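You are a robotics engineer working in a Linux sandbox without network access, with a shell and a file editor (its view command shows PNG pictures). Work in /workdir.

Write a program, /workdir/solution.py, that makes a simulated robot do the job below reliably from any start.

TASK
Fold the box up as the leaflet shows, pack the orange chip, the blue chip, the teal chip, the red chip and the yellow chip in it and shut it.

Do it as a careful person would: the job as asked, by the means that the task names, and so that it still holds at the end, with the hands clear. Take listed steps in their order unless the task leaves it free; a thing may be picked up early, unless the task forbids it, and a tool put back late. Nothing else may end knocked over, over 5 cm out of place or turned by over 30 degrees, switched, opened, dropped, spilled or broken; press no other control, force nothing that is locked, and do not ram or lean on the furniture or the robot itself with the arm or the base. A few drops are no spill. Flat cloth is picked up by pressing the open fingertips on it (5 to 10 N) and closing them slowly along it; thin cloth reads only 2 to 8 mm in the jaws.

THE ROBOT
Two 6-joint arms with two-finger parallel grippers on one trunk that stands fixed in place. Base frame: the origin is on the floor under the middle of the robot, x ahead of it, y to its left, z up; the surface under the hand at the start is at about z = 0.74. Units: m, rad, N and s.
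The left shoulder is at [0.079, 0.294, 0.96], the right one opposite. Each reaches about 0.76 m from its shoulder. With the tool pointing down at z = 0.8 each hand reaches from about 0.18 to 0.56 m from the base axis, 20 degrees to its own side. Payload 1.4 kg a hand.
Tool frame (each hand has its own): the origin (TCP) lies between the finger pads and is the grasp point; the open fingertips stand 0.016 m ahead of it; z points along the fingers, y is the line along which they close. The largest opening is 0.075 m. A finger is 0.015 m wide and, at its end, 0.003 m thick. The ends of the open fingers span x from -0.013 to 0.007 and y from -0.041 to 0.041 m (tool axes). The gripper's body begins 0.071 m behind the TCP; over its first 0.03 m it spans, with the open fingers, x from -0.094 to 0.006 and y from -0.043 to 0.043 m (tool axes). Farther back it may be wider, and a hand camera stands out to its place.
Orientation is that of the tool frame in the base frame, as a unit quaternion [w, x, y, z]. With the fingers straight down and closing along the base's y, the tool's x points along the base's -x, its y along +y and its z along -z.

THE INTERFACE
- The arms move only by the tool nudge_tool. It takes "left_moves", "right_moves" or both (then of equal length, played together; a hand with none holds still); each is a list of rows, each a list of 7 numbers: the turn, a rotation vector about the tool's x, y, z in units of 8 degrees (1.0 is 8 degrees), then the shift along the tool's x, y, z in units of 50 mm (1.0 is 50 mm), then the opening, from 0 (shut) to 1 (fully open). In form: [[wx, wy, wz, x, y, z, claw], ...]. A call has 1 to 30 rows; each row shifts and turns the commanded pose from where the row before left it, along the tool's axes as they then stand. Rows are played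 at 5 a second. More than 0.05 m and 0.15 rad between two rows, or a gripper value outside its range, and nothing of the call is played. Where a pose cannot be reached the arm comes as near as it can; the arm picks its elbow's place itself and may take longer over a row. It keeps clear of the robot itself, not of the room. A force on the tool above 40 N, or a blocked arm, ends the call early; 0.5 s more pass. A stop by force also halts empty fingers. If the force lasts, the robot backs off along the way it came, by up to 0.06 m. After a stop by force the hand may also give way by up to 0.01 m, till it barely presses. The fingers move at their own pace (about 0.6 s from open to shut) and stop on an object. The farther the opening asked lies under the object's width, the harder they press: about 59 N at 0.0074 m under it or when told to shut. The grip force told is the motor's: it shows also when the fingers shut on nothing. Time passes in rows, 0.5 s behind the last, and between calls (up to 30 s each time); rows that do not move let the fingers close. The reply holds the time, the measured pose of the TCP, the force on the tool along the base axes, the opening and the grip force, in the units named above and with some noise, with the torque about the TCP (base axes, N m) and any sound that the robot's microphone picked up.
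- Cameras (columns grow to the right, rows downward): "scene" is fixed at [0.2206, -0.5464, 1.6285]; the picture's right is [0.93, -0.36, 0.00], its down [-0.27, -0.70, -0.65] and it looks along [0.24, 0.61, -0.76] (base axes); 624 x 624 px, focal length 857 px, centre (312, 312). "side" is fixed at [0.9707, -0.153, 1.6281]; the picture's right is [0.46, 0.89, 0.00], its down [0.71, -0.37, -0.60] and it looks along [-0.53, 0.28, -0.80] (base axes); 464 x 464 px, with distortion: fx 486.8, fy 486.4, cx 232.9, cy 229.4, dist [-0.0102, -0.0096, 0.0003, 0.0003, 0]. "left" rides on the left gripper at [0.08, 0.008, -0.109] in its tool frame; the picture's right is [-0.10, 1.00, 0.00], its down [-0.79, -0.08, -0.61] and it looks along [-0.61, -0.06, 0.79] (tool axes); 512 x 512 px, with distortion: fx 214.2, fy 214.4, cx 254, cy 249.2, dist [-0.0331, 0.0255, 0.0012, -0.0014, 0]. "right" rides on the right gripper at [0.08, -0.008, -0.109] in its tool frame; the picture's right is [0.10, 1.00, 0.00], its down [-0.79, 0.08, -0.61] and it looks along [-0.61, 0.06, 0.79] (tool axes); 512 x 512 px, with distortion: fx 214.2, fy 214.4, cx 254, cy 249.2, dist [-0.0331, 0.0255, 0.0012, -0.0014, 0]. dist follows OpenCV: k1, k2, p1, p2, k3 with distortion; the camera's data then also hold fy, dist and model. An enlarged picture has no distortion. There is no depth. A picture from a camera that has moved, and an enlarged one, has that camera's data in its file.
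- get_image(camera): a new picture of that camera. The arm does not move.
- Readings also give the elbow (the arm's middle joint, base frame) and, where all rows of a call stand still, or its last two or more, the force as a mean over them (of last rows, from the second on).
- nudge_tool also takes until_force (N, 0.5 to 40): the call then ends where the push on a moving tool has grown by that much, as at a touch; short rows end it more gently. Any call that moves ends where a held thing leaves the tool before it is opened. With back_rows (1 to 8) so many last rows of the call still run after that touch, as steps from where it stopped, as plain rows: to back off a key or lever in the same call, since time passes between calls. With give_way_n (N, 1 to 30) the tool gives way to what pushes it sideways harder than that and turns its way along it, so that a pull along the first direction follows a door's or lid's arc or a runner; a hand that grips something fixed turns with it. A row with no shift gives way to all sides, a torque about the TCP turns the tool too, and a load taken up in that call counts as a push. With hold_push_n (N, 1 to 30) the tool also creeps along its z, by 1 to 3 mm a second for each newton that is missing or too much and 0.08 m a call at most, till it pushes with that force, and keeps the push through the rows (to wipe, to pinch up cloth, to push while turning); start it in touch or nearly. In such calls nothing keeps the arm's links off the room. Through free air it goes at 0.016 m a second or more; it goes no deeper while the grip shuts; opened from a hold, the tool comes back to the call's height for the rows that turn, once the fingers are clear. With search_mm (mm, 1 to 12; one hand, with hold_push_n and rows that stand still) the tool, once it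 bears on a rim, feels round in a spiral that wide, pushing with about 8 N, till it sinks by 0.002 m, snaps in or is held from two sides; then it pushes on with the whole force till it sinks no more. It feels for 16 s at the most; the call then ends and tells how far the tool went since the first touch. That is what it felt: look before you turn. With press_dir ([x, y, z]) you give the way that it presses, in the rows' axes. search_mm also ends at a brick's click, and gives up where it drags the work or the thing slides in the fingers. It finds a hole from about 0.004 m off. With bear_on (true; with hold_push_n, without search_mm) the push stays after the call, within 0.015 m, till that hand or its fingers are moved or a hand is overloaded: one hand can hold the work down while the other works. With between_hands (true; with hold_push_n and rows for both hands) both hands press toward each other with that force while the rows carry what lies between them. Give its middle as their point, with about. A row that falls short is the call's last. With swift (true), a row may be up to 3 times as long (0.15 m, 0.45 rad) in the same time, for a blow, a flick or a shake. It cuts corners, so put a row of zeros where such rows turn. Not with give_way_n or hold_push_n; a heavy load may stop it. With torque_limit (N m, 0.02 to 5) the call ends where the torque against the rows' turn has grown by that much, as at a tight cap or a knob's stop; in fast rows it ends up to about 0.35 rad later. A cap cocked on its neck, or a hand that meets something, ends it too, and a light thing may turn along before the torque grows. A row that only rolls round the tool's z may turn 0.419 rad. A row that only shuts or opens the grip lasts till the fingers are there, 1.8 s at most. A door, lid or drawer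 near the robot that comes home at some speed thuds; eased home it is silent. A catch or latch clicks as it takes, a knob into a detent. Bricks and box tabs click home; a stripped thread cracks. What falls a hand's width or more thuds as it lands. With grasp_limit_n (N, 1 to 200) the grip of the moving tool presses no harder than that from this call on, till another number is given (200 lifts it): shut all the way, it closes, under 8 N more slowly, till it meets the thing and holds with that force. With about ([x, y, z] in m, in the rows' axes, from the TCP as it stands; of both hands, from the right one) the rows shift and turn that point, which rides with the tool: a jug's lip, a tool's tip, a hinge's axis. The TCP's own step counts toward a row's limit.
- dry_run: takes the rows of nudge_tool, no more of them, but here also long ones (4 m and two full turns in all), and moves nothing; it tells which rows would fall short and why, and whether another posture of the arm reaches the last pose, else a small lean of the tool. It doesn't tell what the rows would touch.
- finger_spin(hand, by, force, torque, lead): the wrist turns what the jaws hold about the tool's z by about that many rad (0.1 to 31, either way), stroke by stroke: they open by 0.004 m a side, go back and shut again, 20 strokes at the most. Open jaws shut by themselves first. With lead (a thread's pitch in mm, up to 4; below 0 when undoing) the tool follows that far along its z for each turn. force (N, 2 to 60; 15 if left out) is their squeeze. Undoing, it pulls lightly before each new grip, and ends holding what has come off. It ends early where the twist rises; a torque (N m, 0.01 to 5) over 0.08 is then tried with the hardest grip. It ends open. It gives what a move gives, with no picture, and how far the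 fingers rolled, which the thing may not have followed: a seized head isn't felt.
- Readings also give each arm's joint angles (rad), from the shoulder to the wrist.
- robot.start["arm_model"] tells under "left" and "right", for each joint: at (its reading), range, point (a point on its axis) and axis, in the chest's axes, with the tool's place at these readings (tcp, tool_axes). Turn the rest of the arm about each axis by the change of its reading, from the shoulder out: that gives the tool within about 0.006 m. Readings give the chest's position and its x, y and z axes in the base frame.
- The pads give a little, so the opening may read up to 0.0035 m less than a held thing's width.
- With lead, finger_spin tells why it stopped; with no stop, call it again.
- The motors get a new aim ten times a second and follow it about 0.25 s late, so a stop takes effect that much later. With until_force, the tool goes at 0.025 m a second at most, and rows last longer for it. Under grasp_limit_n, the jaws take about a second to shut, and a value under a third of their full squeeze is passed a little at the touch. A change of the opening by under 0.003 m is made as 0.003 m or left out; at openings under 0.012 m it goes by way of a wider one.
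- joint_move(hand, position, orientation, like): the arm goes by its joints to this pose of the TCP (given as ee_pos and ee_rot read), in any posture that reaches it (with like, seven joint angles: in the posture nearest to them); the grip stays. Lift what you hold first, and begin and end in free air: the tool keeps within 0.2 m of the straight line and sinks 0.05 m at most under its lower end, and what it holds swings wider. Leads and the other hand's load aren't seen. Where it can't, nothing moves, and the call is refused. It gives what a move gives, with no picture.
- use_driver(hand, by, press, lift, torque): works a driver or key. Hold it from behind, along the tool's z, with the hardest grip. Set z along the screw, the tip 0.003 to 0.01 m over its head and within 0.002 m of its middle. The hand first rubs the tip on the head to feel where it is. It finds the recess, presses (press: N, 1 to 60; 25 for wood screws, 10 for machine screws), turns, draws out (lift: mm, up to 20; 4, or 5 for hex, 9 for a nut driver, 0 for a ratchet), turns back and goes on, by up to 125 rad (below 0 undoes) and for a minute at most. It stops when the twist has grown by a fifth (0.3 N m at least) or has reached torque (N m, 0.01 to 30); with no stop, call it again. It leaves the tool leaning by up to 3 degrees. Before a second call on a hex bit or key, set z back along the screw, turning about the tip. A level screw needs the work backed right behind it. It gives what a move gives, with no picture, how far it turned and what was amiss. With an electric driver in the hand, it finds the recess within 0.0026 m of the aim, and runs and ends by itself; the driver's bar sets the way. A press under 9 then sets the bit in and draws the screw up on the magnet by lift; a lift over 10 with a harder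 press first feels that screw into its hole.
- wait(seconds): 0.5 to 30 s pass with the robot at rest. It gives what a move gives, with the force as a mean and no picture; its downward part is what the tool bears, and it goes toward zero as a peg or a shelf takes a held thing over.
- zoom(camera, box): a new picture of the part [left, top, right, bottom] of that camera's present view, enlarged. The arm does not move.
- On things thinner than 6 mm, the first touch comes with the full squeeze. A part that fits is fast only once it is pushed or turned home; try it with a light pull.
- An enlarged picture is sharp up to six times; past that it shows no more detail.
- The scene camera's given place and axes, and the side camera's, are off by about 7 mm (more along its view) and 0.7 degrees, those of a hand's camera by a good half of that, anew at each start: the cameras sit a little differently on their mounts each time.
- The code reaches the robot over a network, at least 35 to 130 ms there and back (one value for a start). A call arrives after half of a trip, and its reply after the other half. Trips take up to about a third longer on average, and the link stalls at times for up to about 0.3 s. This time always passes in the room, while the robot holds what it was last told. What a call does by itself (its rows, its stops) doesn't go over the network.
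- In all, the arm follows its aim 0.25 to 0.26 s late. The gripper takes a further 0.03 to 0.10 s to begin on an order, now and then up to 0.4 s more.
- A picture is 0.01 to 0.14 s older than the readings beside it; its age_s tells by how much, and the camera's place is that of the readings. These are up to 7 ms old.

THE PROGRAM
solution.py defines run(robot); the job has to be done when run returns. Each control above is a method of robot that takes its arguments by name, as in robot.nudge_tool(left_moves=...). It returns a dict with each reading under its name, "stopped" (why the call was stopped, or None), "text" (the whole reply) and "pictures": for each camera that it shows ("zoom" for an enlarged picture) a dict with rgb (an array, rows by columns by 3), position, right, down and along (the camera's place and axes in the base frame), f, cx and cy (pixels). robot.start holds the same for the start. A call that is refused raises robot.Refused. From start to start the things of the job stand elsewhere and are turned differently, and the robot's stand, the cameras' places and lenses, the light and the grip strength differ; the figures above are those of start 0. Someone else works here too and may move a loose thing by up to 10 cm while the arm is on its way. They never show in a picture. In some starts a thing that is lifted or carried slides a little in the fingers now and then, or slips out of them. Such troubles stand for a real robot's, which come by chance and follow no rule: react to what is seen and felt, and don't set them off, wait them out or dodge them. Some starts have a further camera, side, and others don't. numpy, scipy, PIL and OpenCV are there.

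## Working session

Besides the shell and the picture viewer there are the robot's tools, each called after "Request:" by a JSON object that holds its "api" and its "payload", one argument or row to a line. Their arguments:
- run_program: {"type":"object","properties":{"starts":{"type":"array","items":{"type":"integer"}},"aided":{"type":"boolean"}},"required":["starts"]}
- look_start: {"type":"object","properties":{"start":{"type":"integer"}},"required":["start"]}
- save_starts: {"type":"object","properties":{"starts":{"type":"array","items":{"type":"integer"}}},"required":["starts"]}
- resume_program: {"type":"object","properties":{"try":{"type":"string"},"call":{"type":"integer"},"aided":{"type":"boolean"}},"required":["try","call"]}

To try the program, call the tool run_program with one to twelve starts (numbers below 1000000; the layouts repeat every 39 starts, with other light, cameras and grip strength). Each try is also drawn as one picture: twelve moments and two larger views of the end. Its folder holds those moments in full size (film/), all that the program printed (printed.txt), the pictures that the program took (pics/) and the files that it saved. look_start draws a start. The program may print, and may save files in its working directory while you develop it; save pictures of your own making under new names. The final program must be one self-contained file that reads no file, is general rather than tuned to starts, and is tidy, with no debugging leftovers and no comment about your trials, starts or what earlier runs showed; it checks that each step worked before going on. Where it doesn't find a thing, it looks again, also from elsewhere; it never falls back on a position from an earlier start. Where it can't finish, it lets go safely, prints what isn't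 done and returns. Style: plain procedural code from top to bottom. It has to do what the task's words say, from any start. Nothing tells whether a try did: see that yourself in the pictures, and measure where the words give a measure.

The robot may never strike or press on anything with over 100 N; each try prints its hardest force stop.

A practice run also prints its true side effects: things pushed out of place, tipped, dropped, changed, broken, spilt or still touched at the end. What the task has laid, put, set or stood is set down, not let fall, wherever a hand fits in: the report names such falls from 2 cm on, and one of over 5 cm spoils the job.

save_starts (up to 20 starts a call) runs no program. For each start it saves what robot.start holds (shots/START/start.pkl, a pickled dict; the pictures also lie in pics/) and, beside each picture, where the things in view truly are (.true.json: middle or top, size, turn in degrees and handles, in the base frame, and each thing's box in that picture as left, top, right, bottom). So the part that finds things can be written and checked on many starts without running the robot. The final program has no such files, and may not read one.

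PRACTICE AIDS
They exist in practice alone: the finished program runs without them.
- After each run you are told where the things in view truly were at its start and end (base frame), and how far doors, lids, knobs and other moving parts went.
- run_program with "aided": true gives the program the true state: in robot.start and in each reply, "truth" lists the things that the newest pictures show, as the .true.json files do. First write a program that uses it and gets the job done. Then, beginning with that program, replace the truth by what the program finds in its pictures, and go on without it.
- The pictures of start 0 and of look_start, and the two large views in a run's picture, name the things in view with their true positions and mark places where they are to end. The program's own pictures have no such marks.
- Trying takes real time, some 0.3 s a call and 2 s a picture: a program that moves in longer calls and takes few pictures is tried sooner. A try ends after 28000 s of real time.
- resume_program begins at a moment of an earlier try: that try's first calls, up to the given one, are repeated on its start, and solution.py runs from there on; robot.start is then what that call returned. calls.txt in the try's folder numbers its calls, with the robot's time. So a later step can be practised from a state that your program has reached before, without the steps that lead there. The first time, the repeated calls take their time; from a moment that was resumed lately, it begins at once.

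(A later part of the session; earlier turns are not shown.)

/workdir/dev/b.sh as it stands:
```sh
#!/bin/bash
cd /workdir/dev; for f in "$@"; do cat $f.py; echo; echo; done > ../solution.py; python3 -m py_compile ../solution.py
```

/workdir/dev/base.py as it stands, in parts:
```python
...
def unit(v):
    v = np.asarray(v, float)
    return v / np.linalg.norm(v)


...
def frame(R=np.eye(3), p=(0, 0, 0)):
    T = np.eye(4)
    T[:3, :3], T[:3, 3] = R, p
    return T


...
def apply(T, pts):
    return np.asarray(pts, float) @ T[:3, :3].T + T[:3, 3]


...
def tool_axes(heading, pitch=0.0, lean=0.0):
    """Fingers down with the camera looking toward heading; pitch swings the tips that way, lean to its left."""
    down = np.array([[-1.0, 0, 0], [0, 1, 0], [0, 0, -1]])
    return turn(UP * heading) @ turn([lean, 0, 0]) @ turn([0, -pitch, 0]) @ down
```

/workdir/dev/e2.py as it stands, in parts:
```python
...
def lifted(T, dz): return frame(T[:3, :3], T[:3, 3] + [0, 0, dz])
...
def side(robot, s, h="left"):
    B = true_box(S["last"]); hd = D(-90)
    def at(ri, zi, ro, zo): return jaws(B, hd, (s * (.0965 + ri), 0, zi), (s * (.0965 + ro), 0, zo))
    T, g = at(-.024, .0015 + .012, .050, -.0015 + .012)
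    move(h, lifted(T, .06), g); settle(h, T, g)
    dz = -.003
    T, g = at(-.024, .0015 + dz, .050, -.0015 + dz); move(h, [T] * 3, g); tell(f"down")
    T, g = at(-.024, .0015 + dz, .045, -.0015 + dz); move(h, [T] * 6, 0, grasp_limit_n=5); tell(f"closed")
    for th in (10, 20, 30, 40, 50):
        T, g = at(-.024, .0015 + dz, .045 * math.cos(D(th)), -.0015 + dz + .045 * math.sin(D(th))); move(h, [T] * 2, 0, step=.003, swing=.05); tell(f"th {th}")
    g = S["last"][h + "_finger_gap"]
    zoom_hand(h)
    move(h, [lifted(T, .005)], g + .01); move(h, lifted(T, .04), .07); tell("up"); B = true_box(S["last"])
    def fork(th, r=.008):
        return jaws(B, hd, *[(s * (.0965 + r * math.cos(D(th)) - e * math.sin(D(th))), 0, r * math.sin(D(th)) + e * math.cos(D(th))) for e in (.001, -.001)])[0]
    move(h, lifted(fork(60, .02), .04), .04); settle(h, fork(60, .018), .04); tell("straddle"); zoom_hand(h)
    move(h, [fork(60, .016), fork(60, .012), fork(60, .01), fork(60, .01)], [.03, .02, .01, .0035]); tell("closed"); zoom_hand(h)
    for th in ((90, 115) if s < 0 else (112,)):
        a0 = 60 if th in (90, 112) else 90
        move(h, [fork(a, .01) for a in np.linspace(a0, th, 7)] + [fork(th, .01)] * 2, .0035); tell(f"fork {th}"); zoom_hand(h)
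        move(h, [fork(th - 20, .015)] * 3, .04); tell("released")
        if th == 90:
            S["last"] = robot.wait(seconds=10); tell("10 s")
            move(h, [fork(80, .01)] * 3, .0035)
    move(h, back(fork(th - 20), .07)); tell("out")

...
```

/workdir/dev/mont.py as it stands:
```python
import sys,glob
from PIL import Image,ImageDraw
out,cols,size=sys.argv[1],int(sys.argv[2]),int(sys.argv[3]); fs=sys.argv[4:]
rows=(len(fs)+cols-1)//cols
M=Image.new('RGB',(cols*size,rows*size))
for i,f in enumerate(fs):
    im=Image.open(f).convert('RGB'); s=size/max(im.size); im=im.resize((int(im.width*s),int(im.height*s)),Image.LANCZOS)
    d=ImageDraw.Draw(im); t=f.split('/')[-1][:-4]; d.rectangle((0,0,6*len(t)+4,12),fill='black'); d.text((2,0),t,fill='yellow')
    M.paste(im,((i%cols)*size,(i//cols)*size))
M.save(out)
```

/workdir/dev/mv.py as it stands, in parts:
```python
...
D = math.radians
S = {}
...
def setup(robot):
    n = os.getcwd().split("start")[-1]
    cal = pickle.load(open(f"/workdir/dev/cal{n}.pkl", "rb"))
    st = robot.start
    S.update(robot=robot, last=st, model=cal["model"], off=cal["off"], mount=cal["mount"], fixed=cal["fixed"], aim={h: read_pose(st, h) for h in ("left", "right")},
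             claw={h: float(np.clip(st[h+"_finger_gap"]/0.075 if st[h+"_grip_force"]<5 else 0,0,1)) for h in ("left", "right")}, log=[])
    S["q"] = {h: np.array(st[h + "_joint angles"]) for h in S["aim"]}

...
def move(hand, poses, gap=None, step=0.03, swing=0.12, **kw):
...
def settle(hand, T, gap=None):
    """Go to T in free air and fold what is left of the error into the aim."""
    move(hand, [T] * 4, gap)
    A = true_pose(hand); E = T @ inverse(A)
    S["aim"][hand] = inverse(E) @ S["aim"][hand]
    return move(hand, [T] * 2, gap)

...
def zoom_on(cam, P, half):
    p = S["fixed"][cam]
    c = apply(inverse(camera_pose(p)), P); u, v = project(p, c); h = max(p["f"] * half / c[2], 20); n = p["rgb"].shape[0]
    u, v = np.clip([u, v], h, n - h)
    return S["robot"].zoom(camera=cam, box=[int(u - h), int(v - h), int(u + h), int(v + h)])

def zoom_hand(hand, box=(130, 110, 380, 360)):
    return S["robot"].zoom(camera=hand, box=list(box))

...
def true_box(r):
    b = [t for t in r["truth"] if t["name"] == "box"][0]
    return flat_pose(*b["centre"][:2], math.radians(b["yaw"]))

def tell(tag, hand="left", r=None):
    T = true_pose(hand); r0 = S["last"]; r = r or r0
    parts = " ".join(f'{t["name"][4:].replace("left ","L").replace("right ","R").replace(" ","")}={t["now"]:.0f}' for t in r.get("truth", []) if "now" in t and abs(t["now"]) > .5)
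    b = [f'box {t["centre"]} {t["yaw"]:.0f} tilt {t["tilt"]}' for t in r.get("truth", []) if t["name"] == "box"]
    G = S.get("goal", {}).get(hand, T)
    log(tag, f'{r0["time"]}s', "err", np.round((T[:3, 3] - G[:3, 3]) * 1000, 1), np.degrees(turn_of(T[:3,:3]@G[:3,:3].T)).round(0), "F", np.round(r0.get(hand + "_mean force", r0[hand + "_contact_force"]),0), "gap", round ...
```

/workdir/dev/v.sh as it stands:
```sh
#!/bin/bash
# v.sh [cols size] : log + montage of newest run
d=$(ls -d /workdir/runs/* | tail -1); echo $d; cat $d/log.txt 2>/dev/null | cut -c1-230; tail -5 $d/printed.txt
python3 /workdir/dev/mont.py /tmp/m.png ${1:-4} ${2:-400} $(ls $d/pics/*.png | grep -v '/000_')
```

Request:
{"api": "run_program", "payload": {
  "starts": [12],
  "aided": true
}}

```text
start 12: the program ran to its end; ended at 75 s after 31 calls; force stops 0; side effects: none; picture: runs/009_start12/film.png
truly, at the start (base frame, m): box middle [0.392, 0.09, 0.741], turned 3.0 degrees; orange chip middle [0.257, -0.189, 0.757], turned -89.0 degrees; box inside top [0.392, 0.092, 0.743], turned 3.0 degrees; blue chip middle [0.297, -0.281, 0.757], turned -94.0 degrees; teal chip middle [0.345, -0.193, 0.757], turned -92.0 degrees; red chip middle [0.385, -0.284, 0.757], turned -88.0 degrees; yellow chip middle [0.433, -0.196, 0.757], turned -95.0 degrees; chip board middle [0.343, -0.238, 0.744], turned -92.0 degrees; box left front ear middle [0.278, -0.011, 0.741], turned to -0.0 degrees (shut 90.0, open 0.0); box left side middle [0.273, 0.083, 0.741], turned to 0.0 degrees (shut 90.0, open 0.0); box front wall middle [0.397, -0.002, 0.741], turned to -0.0 degrees (shut 90.0, open 0.0); box wall top middle [0.398, -0.028, 0.741], turned to -0.0 degrees (shut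 90.0, open 0.0); box inner wall middle [0.4, -0.053, 0.741], turned to 0.0 degrees (shut 90.0, open 0.0); box left back ear middle [0.268, 0.174, 0.741], turned to 0.0 degrees (shut 90.0, open 0.0); yellow cloth middle [0.461, -0.409, 0.757], its own corners [[0.449, -0.427, 0.754], [0.337, -0.405, 0.749], [0.501, -0.349, 0.741], [0.576, -0.455, 0.741]], 28% lying open; box back wall middle [0.386, 0.182, 0.741], turned to -0.0 degrees (shut 90.0, open 0.0)
truly, at the end (base frame, m): box middle [0.391, 0.091, 0.742], turned 3.0 degrees; orange chip middle [0.257, -0.189, 0.757], turned -89.0 degrees; box inside top [0.391, 0.093, 0.743], turned 3.0 degrees; blue chip middle [0.297, -0.281, 0.757], turned -94.0 degrees; teal chip middle [0.345, -0.193, 0.757], turned -92.0 degrees; red chip middle [0.385, -0.284, 0.757], turned -88.0 degrees; yellow chip middle [0.433, -0.196, 0.757], turned -95.0 degrees; box left side middle [0.272, 0.084, 0.742], turned to 0.4 degrees (shut 90.0, open 0.0); box left back ear middle [0.267, 0.175, 0.742], turned to 0.1 degrees (shut 90.0, open 0.0); box left front ear middle [0.278, -0.01, 0.742], turned to 0.0 degrees (shut 90.0, open 0.0); box back wall middle [0.385, 0.182, 0.742], turned to 0.0 degrees (shut 90.0, open 0.0); box front wall middle [0.396, -0.001, 0.742], turned to 0.0 degrees (shut 90.0, open 0.0); box wall top middle [0.398, -0.027, 0.742], turned to 0.0 degrees (shut 90.0, open 0.0); box inner wall middle [0.4, -0.052, 0.742], turned to -0.0 degrees (shut 90.0, open 0.0); box left lid wing middle [0.271, 0.265, 0.742], turned to 0.0 degrees (shut 90.0, open 0.0); chip board middle [0.343, -0.238, 0.744], turned -92.0 degrees
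truly, parts that move: box left front ear turns from 90 (shut) to 0 (open) degrees: -0 at the start, -0 to -0 on the way, 0 at the end; box left side turns from 90 (shut) to 0 (open) degrees: 0 at the start, 0 to 0.4 on the way, 0.4 at the end; box front wall turns from 90 (shut) to 0 (open) degrees: -0 at the start, -0 to -0 on the way, 0 at the end; box wall top turns from 90 (shut) to 0 (open) degrees: -0 at the start, -0 to -0 on the way, 0 at the end; box inner wall turns from 90 (shut) to 0 (open) degrees: 0 at the start, 0 to 0 on the way, -0 at the end; box left back ear turns from 90 (shut) to 0 (open) degrees: 0 at the start, 0 to 0.1 on the way, 0.1 at the end; box back wall turns from 90 (shut) to 0 (open) degrees: -0 at the start, -0 to 0.1 on the way, 0 at the end; box left lid wing turns from 90 (shut) to 0 (open) degrees: 0 at the start, 0 to 0 on the way, 0 at the end
```

```bash
cd /workdir; dev/v.sh 6 320
```

```text
/workdir/runs/009_start12
down 8.8s err [-1.7  2.3  2.7] [ 1.  0. -0.] F [-2. -0.  8.] gap 74.8 0.1   box [0.392, 0.09, 0.741] 3 tilt 0
closed 10.7s err [-0.5  2.6  2.7] [ 1.  0. -0.] F [-3. -3. 12.] gap 61.3 5.4   box [0.389, 0.09, 0.741] 3 tilt 0
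th 10 13.1s err [4.3 1.6 1.4] [ 1. -1. -1.] F [-1.  3.  2.] gap 38.4 0.0   box [0.39, 0.09, 0.741] 4 tilt 0
th 20 14.7s err [ 2.9  0.4 -0.2] [ 0. -1. -0.] F [-2.  2.  1.] gap 14.5 0.0   box [0.386, 0.089, 0.741] 3 tilt 0
th 30 16.1s err [ 3.3  0.  -0.3] [ 0. -1. -0.] F [-3.  2.  2.] gap 0.0 0.4   box [0.386, 0.089, 0.741] 3 tilt 0
th 40 17.6s err [ 3.5  0.2 -0.6] [ 1. -1. -0.] F [-2.  2.  0.] gap 0.0 0.6   box [0.386, 0.089, 0.741] 3 tilt 0
th 50 19.0s err [ 4.2  0.9 -0.7] [ 1. -1. -0.] F [-4.  2.  1.] gap 0.0 0.3   box [0.386, 0.089, 0.741] 3 tilt 0
up 22.1s err [ 2.8  1.9 -3.6] [ 1. -1. -0.] F [ 1.  0. -2.] gap 69.7 0.2   box [0.386, 0.089, 0.741] 3 tilt 0
straddle 27.5s err [ 0.5  0.5 -0.3] [ 0.  0. -0.] F [ 1. -0.  1.] gap 39.7 0.1   box [0.386, 0.089, 0.741] 3 tilt 0
closed 31.2s err [1.5 0.7 0.4] [ 0. -1.  0.] F [-1.  0.  1.] gap 4.0 0.0   box [0.392, 0.09, 0.742] 4 tilt 0
fork 90 33.8s err [2.7 1.3 1.3] [-0. -1.  1.] F [-2.  2.  1.] gap 4.0 0.1   box [0.392, 0.09, 0.742] 4 tilt 0
released 35.5s err [-0.9  1.9 -0.5] [ 0.  0. -0.] F [ 1. -3. -2.] gap 39.9 0.0   box [0.392, 0.09, 0.742] 4 tilt 0
10 s 46.2s err [-0.8  2.1 -0.3] [ 0.  0. -0.] F [ 1. -2. -2.] gap 39.9 0.1   box [0.392, 0.09, 0.742] 4 tilt 0
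fork 115 50.6s err [3.6 1.4 0.9] [ 0. -1.  1.] F [-2.  2.  1.] gap 4.0 0.2   box [0.392, 0.09, 0.742] 4 tilt 0
released 52.6s err [-0.8  1.3 -0.7] [-0.  0. -0.] F [ 2. -2. -1.] gap 39.9 0.0   box [0.391, 0.091, 0.742] 3 tilt 0
out 53.9s err [ 1.5 -3.2 -2.3] [-1. -1.  0.] F [ 0. -0. -2.] gap 39.9 0.1   box [0.391, 0.091, 0.742] 3 tilt 0
20 s 74.5s err [ 0.1 -1.  -0.7] [-0. -0.  0.] F [ 0. -1. -1.] gap 39.9 0.1   box [0.391, 0.091, 0.742] 3 tilt 0
```

View /tmp/m.png

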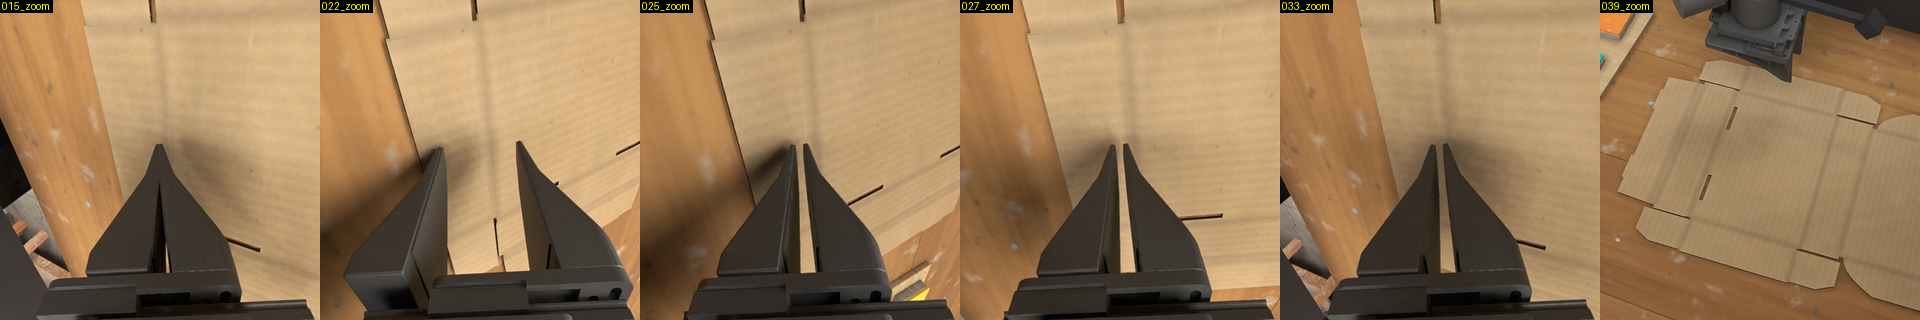

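```bash
cd /workdir; python3 - <<'E'
s=open('/workdir/dev/e2.py').read()
s=s.replace('dz = -.003','dz = -.008')
s=s.replace('''    T, g = at(-.024, .0015 + dz, .045, -.0015 + dz); move(h, [T] * 6, 0, grasp_limit_n=5); tell(f"closed")''','''    T, g = at(-.021, .0015 + dz, .042, -.0015 + dz); move(h, [T] * 3, g); tell(f"closed")
    move(h, [T] * 3, 0, grasp_limit_n=6); tell("limit")''').replace('at(-.024, .0015 + dz, .045 * math','at(-.018, .0015 + dz, .045 * math').replace('in (10, 20, 30, 40, 50)','in (5, 10, 20, 30, 40, 50)')
s=s.replace('move(h, [lifted(T, .005)], g + .01)','move(h, [lifted(T, .010)], g + .01, grasp_limit_n=200)')
open('/workdir/dev/e2.py','w').write(s)
E
dev/b.sh base mv e2
```

```text
(no output)
```

Request:
{"api": "run_program", "payload": {
  "starts": [12],
  "aided": true
}}

```text
start 12: the program ran to its end; ended at 80 s after 33 calls; force stops 0; side effects: none; picture: runs/010_start12/film.png
truly, at the start (base frame, m): box middle [0.392, 0.09, 0.741], turned 3.0 degrees; orange chip middle [0.257, -0.189, 0.757], turned -89.0 degrees; box inside top [0.392, 0.092, 0.743], turned 3.0 degrees; blue chip middle [0.297, -0.281, 0.757], turned -94.0 degrees; teal chip middle [0.345, -0.193, 0.757], turned -92.0 degrees; red chip middle [0.385, -0.284, 0.757], turned -88.0 degrees; yellow chip middle [0.433, -0.196, 0.757], turned -95.0 degrees; chip board middle [0.343, -0.238, 0.744], turned -92.0 degrees; box left front ear middle [0.278, -0.011, 0.741], turned to -0.0 degrees (shut 90.0, open 0.0); box left side middle [0.273, 0.083, 0.741], turned to 0.0 degrees (shut 90.0, open 0.0); box front wall middle [0.397, -0.002, 0.741], turned to -0.0 degrees (shut 90.0, open 0.0); box wall top middle [0.398, -0.028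, 0.741], turned to -0.0 degrees (shut 90.0, open 0.0); box inner wall middle [0.4, -0.053, 0.741], turned to 0.0 degrees (shut 90.0, open 0.0); box left back ear middle [0.268, 0.174, 0.741], turned to 0.0 degrees (shut 90.0, open 0.0); yellow cloth middle [0.461, -0.409, 0.757], its own corners [[0.449, -0.427, 0.754], [0.337, -0.405, 0.749], [0.501, -0.349, 0.741], [0.576, -0.455, 0.741]], 28% lying open; box back wall middle [0.386, 0.182, 0.741], turned to -0.0 degrees (shut 90.0, open 0.0)
truly, at the end (base frame, m): box middle [0.375, 0.088, 0.741], turned 2.0 degrees; orange chip middle [0.257, -0.189, 0.757], turned -89.0 degrees; box inside top [0.375, 0.09, 0.743], turned 2.0 degrees; blue chip middle [0.297, -0.281, 0.757], turned -94.0 degrees; teal chip middle [0.345, -0.193, 0.757], turned -92.0 degrees; red chip middle [0.385, -0.284, 0.757], turned -88.0 degrees; yellow chip middle [0.433, -0.196, 0.757], turned -95.0 degrees; box left side middle [0.256, 0.083, 0.742], turned to 1.1 degrees (shut 90.0, open 0.0); box left back ear middle [0.253, 0.175, 0.742], turned to 0.5 degrees (shut 90.0, open 0.0); box left front ear middle [0.26, -0.011, 0.742], turned to 0.0 degrees (shut 90.0, open 0.0); box back wall middle [0.372, 0.18, 0.741], turned to 0.0 degrees (shut 90.0, open 0.0); box front wall middle [0.378, -0.004, 0.742], turned to 0.0 degrees (shut 90.0, open 0.0); box wall top middle [0.379, -0.03, 0.742], turned to 0.0 degrees (shut 90.0, open 0.0); box inner wall middle [0.38, -0.055, 0.742], turned to 0.0 degrees (shut 90.0, open 0.0); box left lid wing middle [0.26, 0.265, 0.742], turned to 0.0 degrees (shut 90.0, open 0.0); box lid middle [0.368, 0.266, 0.741], turned to -0.0 degrees (shut 90.0, open 0.0)
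truly, parts that move: box left front ear turns from 90 (shut) to 0 (open) degrees: -0 at the start, -0 to -0 on the way, 0 at the end; box left side turns from 90 (shut) to 0 (open) degrees: 0 at the start, 0 to 9.2 on the way, 1.1 at the end; box front wall turns from 90 (shut) to 0 (open) degrees: -0 at the start, -0 to 0.1 on the way, 0 at the end; box wall top turns from 90 (shut) to 0 (open) degrees: -0 at the start, -0 to -0 on the way, 0 at the end; box inner wall turns from 90 (shut) to 0 (open) degrees: 0 at the start, 0 to 0 on the way, 0 at the end; box left back ear turns from 90 (shut) to 0 (open) degrees: 0 at the start, 0 to 0.5 on the way, 0.5 at the end; box back wall turns from 90 (shut) to 0 (open) degrees: -0 at the start, -0 to 0.1 on the way, 0 at the end; box left lid wing turns from 90 (shut) to 0 (open) degrees: 0 at the start, 0 to 0 on the way, 0 at the end
```

```bash
cd /workdir; dev/v.sh 6 320
```

```text
/workdir/runs/010_start12
down 8.8s err [-2.1  2.6  6.8] [ 1.  0. -0.] F [-3. -1. 21.] gap 74.5 0.1   box [0.392, 0.09, 0.741] 3 tilt 0
closed 10.1s err [-3.   3.2  6.8] [ 1.  1. -0.] F [-6. -3. 24.] gap 64.3 3.0   box [0.388, 0.09, 0.741] 3 tilt 0
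limit 16.1s err [-2.5  3.3  6.8] [ 1.  0. -0.] F [-4. -4. 24.] gap 61.1 5.2   box [0.387, 0.09, 0.741] 3 tilt 0
th 5 17.4s err [-0.   2.9  6.2] [ 1. -1. -0.] F [-6. -2. 19.] gap 60.9 4.3  Lside=3 box [0.387, 0.09, 0.741] 3 tilt 0
th 10 19.2s err [-0.5  3.1  6.4] [ 1. -0. -0.] F [-3. -5. 21.] gap 58.8 17.2  Lside=9 box [0.387, 0.09, 0.741] 3 tilt 0
th 20 22.3s err [5.6 2.9 3.9] [ 1. -1. -0.] F [1. 0. 9.] gap 29.4 0.1  Lside=1 box [0.381, 0.089, 0.741] 3 tilt 0
th 30 23.8s err [6.  2.3 0.1] [ 1. -2. -0.] F [-2.  2.  2.] gap 6.7 0.2  Lside=1 box [0.375, 0.088, 0.741] 2 tilt 0
th 40 25.2s err [ 3.7  0.5 -0.5] [ 1. -1. -0.] F [-4.  3.  1.] gap 0.0 3.1  Lside=1 box [0.375, 0.088, 0.741] 2 tilt 0
th 50 26.7s err [ 4.4  0.5 -0.7] [ 0. -1. -0.] F [-4.  3.  1.] gap 0.0 3.4  Lside=1 box [0.375, 0.088, 0.741] 2 tilt 0
up 29.7s err [ 3.   1.2 -4.3] [ 1. -1. -1.] F [ 1.  0. -2.] gap 69.7 0.0  Lside=1 box [0.375, 0.088, 0.741] 2 tilt 0
straddle 35.1s err [ 0.2  0.8 -0.8] [ 0.  0. -0.] F [0. 1. 1.] gap 39.7 0.1  Lside=1 box [0.375, 0.088, 0.741] 2 tilt 0
closed 37.1s err [ 0.5 -0.4 -0.1] [-0. -0.  1.] F [-1.  2.  1.] gap 4.4 0.0  Lside=1 box [0.375, 0.088, 0.741] 2 tilt 0
fork 90 39.7s err [3.9 0.2 0.9] [-0. -1.  1.] F [-2.  2.  1.] gap 4.4 0.1  Lside=1 box [0.375, 0.088, 0.741] 2 tilt 0
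released 41.5s err [ 0.   0.9 -1. ] [ 0.  0. -0.] F [ 1. -2. -1.] gap 40.5 0.0  Lside=1 box [0.375, 0.088, 0.741] 2 tilt 0
10 s 52.1s err [ 0.2  0.9 -0.9] [ 0.  0. -0.] F [ 1. -2. -1.] gap 40.5 0.1  Lside=1 box [0.375, 0.088, 0.741] 2 tilt 0
fork 115 56.2s err [4.3 0.5 1.2] [-0. -1.  1.] F [-2.  1.  1.] gap 2.9 0.0  Lside=1 box [0.375, 0.088, 0.741] 2 tilt 0
released 58.2s err [ 0.4  0.4 -0.7] [-0.  0.  0.] F [ 2. -2. -2.] gap 39.9 0.0  Lside=1 box [0.375, 0.088, 0.741] 2 tilt 0
out 59.4s err [ 2.3 -3.2 -2.7] [-1. -1.  1.] F [ 0.  0. -2.] gap 39.9 0.1  Lside=1 box [0.375, 0.088, 0.741] 2 tilt 0
20 s 80.1s err [ 0.7 -1.  -0.7] [-1. -0.  0.] F [ 1. -1. -1.] gap 39.9 0.0  Lside=1 box [0.375, 0.088, 0.741] 2 tilt 0
```

View /tmp/m.png

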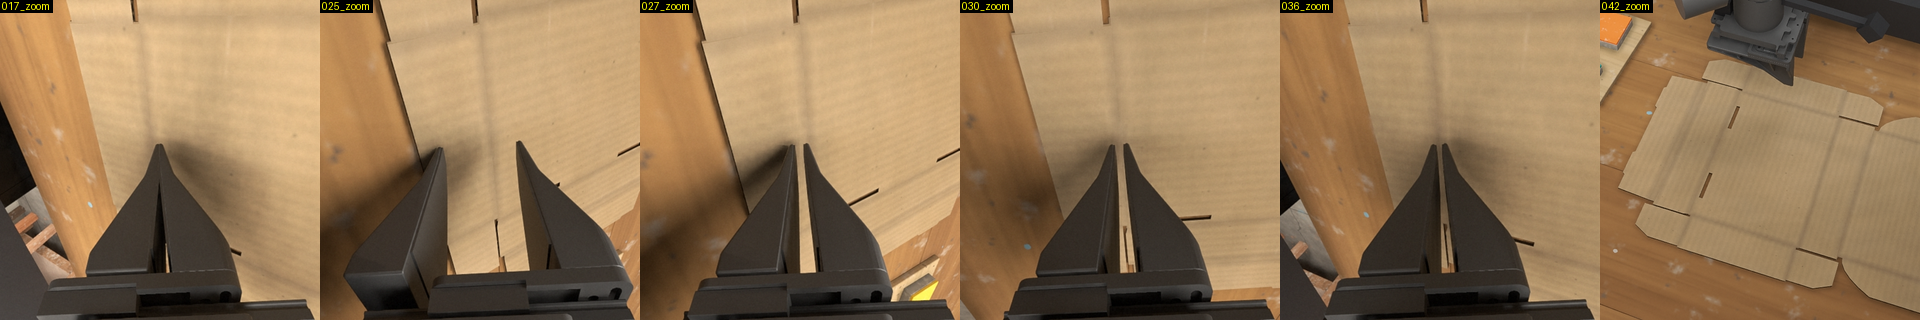

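```bash
cd /workdir
cat > dev/e2.py <<'E'
TIP = 0.016
def jaws(B, heading, a, b):
    a, b = apply(B, a), apply(B, b); y = unit(b - a); R0 = B[:3, :3] @ tool_axes(heading)
    y = y * np.sign(y @ R0[:, 1]); x = unit(R0[:, 0] - y * (y @ R0[:, 0])); R = np.c_[x, y, np.cross(x, y)]
    return frame(R, (a + b) / 2 - R[:, 2] * TIP), np.linalg.norm(b - a)
def lifted(T, dz): return frame(T[:3, :3], T[:3, 3] + [0, 0, dz])
def back(T, d): return T @ frame(p=(0, 0, -d))
def angle(name):
    for t in S["last"]["truth"]:
        if t["name"] == "box " + name: return t["now"]

def side(robot, s, h="left"):
    hd = D(-90); name = "left side" if s < 0 else "right side"
    def at(ri, zi, ro, zo): return jaws(B, hd, (s * (.0965 + ri), 0, zi), (s * (.0965 + ro), 0, zo))
    for k in range(3):
        B = true_box(S["last"]); th0 = D(angle(name) or 0)
        T, g = at(-.016, .0015 + .012, .050, -.0015 + .012)
        move(h, lifted(T, .03), g); settle(h, T, g)
        dz = -.008
        T, g = at(-.016, .0015 + dz, .050, -.0015 + dz); move(h, [T] * 3, g); tell(f"down")
        T, g = at(-.010, .0015 + dz, .044, -.0015 + dz); move(h, [T] * 3, g); tell(f"closed")
        Ts = [at(-.010, .0015 + dz, -.010 + .054 * math.cos(D(th)), -.0015 + dz + .054 * math.sin(D(th)))[0] for th in np.linspace(0, 38, 9)]
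        move(h, Ts + Ts[-1:], g); tell("rolled"); zoom_hand(h); T = Ts[-1]
        move(h, [lifted(T, .010)], g + .01); move(h, lifted(T, .04), .07); tell("up")
        if angle(name) > 18: break
    else: return
    B = true_box(S["last"])
    def fork(th, r=.008):
        return jaws(B, hd, *[(s * (.0965 + r * math.cos(D(th)) - e * math.sin(D(th))), 0, r * math.sin(D(th)) + e * math.cos(D(th))) for e in (.001, -.001)])[0]
    move(h, lifted(fork(55, .025), .04), .05); settle(h, fork(55, .025), .05); tell("straddle"); zoom_hand(h)
    move(h, [fork(55, .025), fork(55, .02), fork(55, .015), fork(55, .012), fork(55, .01)], [.04, .03, .02, .01, .0035]); tell("closed"); zoom_hand(h)
    for th in ((90, 115) if s < 0 else (112,)):
        a0 = 55 if th in (90, 112) else 90
        move(h, [fork(a, .01) for a in np.linspace(a0, th, 7)] + [fork(th, .01)] * 2, .0035); tell(f"fork {th}"); zoom_hand(h)
        move(h, [fork(th - 25, .015)] * 3, .04); tell("released")
        if th == 90:
            S["last"] = robot.wait(seconds=10); tell("10 s")
            move(h, [fork(80, .01)] * 3, .0035)
    move(h, back(fork(th - 25), .07)); tell("out")

def run(robot):
    setup(robot)
    move("right", frame(tool_axes(0), (0.3, -0.3, 0.95)))
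    side(robot, -1)
    S["last"] = robot.wait(seconds=20); tell("20 s"); zoom_on("scene", true_box(S["last"])[:3, 3], .2)
E
dev/b.sh base mv e2
```

```text
(no output)
```

Request:
{"api": "run_program", "payload": {
  "starts": [12],
  "aided": true
}}

```text
start 12: the program ran to its end; ended at 59 s after 30 calls; force stops 1, the hardest at 40 N; side effects: none; picture: runs/011_start12/film.png
truly, at the start (base frame, m): box middle [0.392, 0.09, 0.741], turned 3.0 degrees; orange chip middle [0.257, -0.189, 0.757], turned -89.0 degrees; box inside top [0.392, 0.092, 0.743], turned 3.0 degrees; blue chip middle [0.297, -0.281, 0.757], turned -94.0 degrees; teal chip middle [0.345, -0.193, 0.757], turned -92.0 degrees; red chip middle [0.385, -0.284, 0.757], turned -88.0 degrees; yellow chip middle [0.433, -0.196, 0.757], turned -95.0 degrees; chip board middle [0.343, -0.238, 0.744], turned -92.0 degrees; box left front ear middle [0.278, -0.011, 0.741], turned to -0.0 degrees (shut 90.0, open 0.0); box left side middle [0.273, 0.083, 0.741], turned to 0.0 degrees (shut 90.0, open 0.0); box front wall middle [0.397, -0.002, 0.741], turned to -0.0 degrees (shut 90.0, open 0.0); box wall top middle [0.398, -0.028, 0.741], turned to -0.0 degrees (shut 90.0, open 0.0); box inner wall middle [0.4, -0.053, 0.741], turned to 0.0 degrees (shut 90.0, open 0.0); box left back ear middle [0.268, 0.174, 0.741], turned to 0.0 degrees (shut 90.0, open 0.0); yellow cloth middle [0.461, -0.409, 0.757], its own corners [[0.449, -0.427, 0.754], [0.337, -0.405, 0.749], [0.501, -0.349, 0.741], [0.576, -0.455, 0.741]], 28% lying open; box back wall middle [0.386, 0.182, 0.741], turned to -0.0 degrees (shut 90.0, open 0.0)
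truly, at the end (base frame, m): box middle [0.378, 0.091, 0.741], turned 3.0 degrees; orange chip middle [0.257, -0.189, 0.757], turned -89.0 degrees; box inside top [0.378, 0.092, 0.743], turned 3.0 degrees; blue chip middle [0.297, -0.281, 0.757], turned -94.0 degrees; teal chip middle [0.345, -0.193, 0.757], turned -92.0 degrees; red chip middle [0.385, -0.284, 0.757], turned -88.0 degrees; yellow chip middle [0.433, -0.196, 0.757], turned -95.0 degrees; box left side middle [0.259, 0.084, 0.742], turned to 1.3 degrees (shut 90.0, open 0.0); box left back ear middle [0.255, 0.175, 0.742], turned to 0.3 degrees (shut 90.0, open 0.0); box left front ear middle [0.265, -0.01, 0.742], turned to -0.0 degrees (shut 90.0, open 0.0); box back wall middle [0.373, 0.182, 0.742], turned to 0.0 degrees (shut 90.0, open 0.0); box front wall middle [0.383, -0.001, 0.742], turned to 0.1 degrees (shut 90.0, open 0.0); box wall top middle [0.385, -0.027, 0.742], turned to -0.0 degrees (shut 90.0, open 0.0); box inner wall middle [0.386, -0.052, 0.742], turned to -0.0 degrees (shut 90.0, open 0.0); box left lid wing middle [0.26, 0.265, 0.742], turned to 0.0 degrees (shut 90.0, open 0.0); box lid middle [0.369, 0.269, 0.742], turned to -0.0 degrees (shut 90.0, open 0.0)
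truly, parts that move: box left front ear turns from 90 (shut) to 0 (open) degrees: -0 at the start, -0 to -0 on the way, -0 at the end; box left side turns from 90 (shut) to 0 (open) degrees: 0 at the start, 0 to 1.4 on the way, 1.3 at the end; box front wall turns from 90 (shut) to 0 (open) degrees: -0 at the start, -0 to 0.1 on the way, 0.1 at the end; box wall top turns from 90 (shut) to 0 (open) degrees: -0 at the start, -0 to -0 on the way, -0 at the end; box inner wall turns from 90 (shut) to 0 (open) degrees: 0 at the start, 0 to 0 on the way, -0 at the end; box left back ear turns from 90 (shut) to 0 (open) degrees: 0 at the start, 0 to 0.3 on the way, 0.3 at the end; box back wall turns from 90 (shut) to 0 (open) degrees: -0 at the start, -0 to 0.1 on the way, 0 at the end; box left lid wing turns from 90 (shut) to 0 (open) degrees: 0 at the start, 0 to 0 on the way, 0 at the end
```

```bash
cd /workdir; dev/v.sh 6 320
```

```text
/workdir/runs/011_start12
down 8.2s err [-1.4  3.3  6.4] [1. 0. 0.] F [-1. -1. 23.] gap 65.7 0.0   box [0.392, 0.09, 0.741] 3 tilt 0
closed 9.1s err [0.5 3.2 8.1] [ 1.  0. -0.] F [ 0. -1.  5.] gap 57.8 0.1 stopped in row 2 (left hand): the force on the tool passed its limit at 40 N (the readings are from after the stop); the commanded pose is now the measured o
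rolled 11.8s err [-1.3  2.1  8.2] [1. 0. 1.] F [ 4. -1. 13.] gap 53.6 0.0  Lside=1 box [0.388, 0.09, 0.741] 3 tilt 0
up 14.3s err [-1.  -1.7 -5.8] [-0.  0.  1.] F [ 0. -1. -2.] gap 70.3 0.1  Lside=1 box [0.388, 0.09, 0.741] 3 tilt 0
down 20.1s err [-2.   3.2  6.7] [1. 0. 0.] F [-3. -2. 23.] gap 65.9 0.1  Lside=1 box [0.388, 0.09, 0.741] 3 tilt 0
closed 21.4s err [-1.9  3.2  6.8] [1. 1. 0.] F [-1. -1. 26.] gap 54.6 3.1  Lside=1 box [0.383, 0.09, 0.741] 3 tilt 0
rolled 24.0s err [-2.4  1.7  8.4] [1. 0. 2.] F [ 0. -0. 11.] gap 53.6 0.2  Lside=1 box [0.383, 0.09, 0.741] 3 tilt 0
up 26.1s err [ 0.6 -1.5 -5.2] [-0. -1.  1.] F [ 1. -0. -2.] gap 70.3 0.0  Lside=1 box [0.383, 0.09, 0.741] 3 tilt 0
down 31.9s err [-1.7  2.9  6.7] [1. 0. 0.] F [-2. -2. 24.] gap 65.9 0.0  Lside=1 box [0.383, 0.09, 0.741] 3 tilt 0
closed 33.1s err [-2.6  4.7  6.2] [2. 1. 0.] F [-1. -3. 26.] gap 54.8 4.5  Lside=1 box [0.378, 0.09, 0.741] 3 tilt 0
rolled 35.8s err [-2.2  1.7  8.5] [2. 0. 2.] F [ 1. -1. 12.] gap 53.6 0.1  Lside=1 box [0.378, 0.09, 0.741] 3 tilt 0
up 37.9s err [ 1.2 -2.2 -5.1] [-0. -1.  1.] F [ 1. -0. -2.] gap 70.3 0.1  Lside=1 box [0.378, 0.091, 0.741] 3 tilt 0
20 s 58.5s err [ 1.1 -2.  -3.1] [ 0. -1.  1.] F [ 1. -1. -2.] gap 70.3 0.1  Lside=1 box [0.378, 0.091, 0.741] 3 tilt 0
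```

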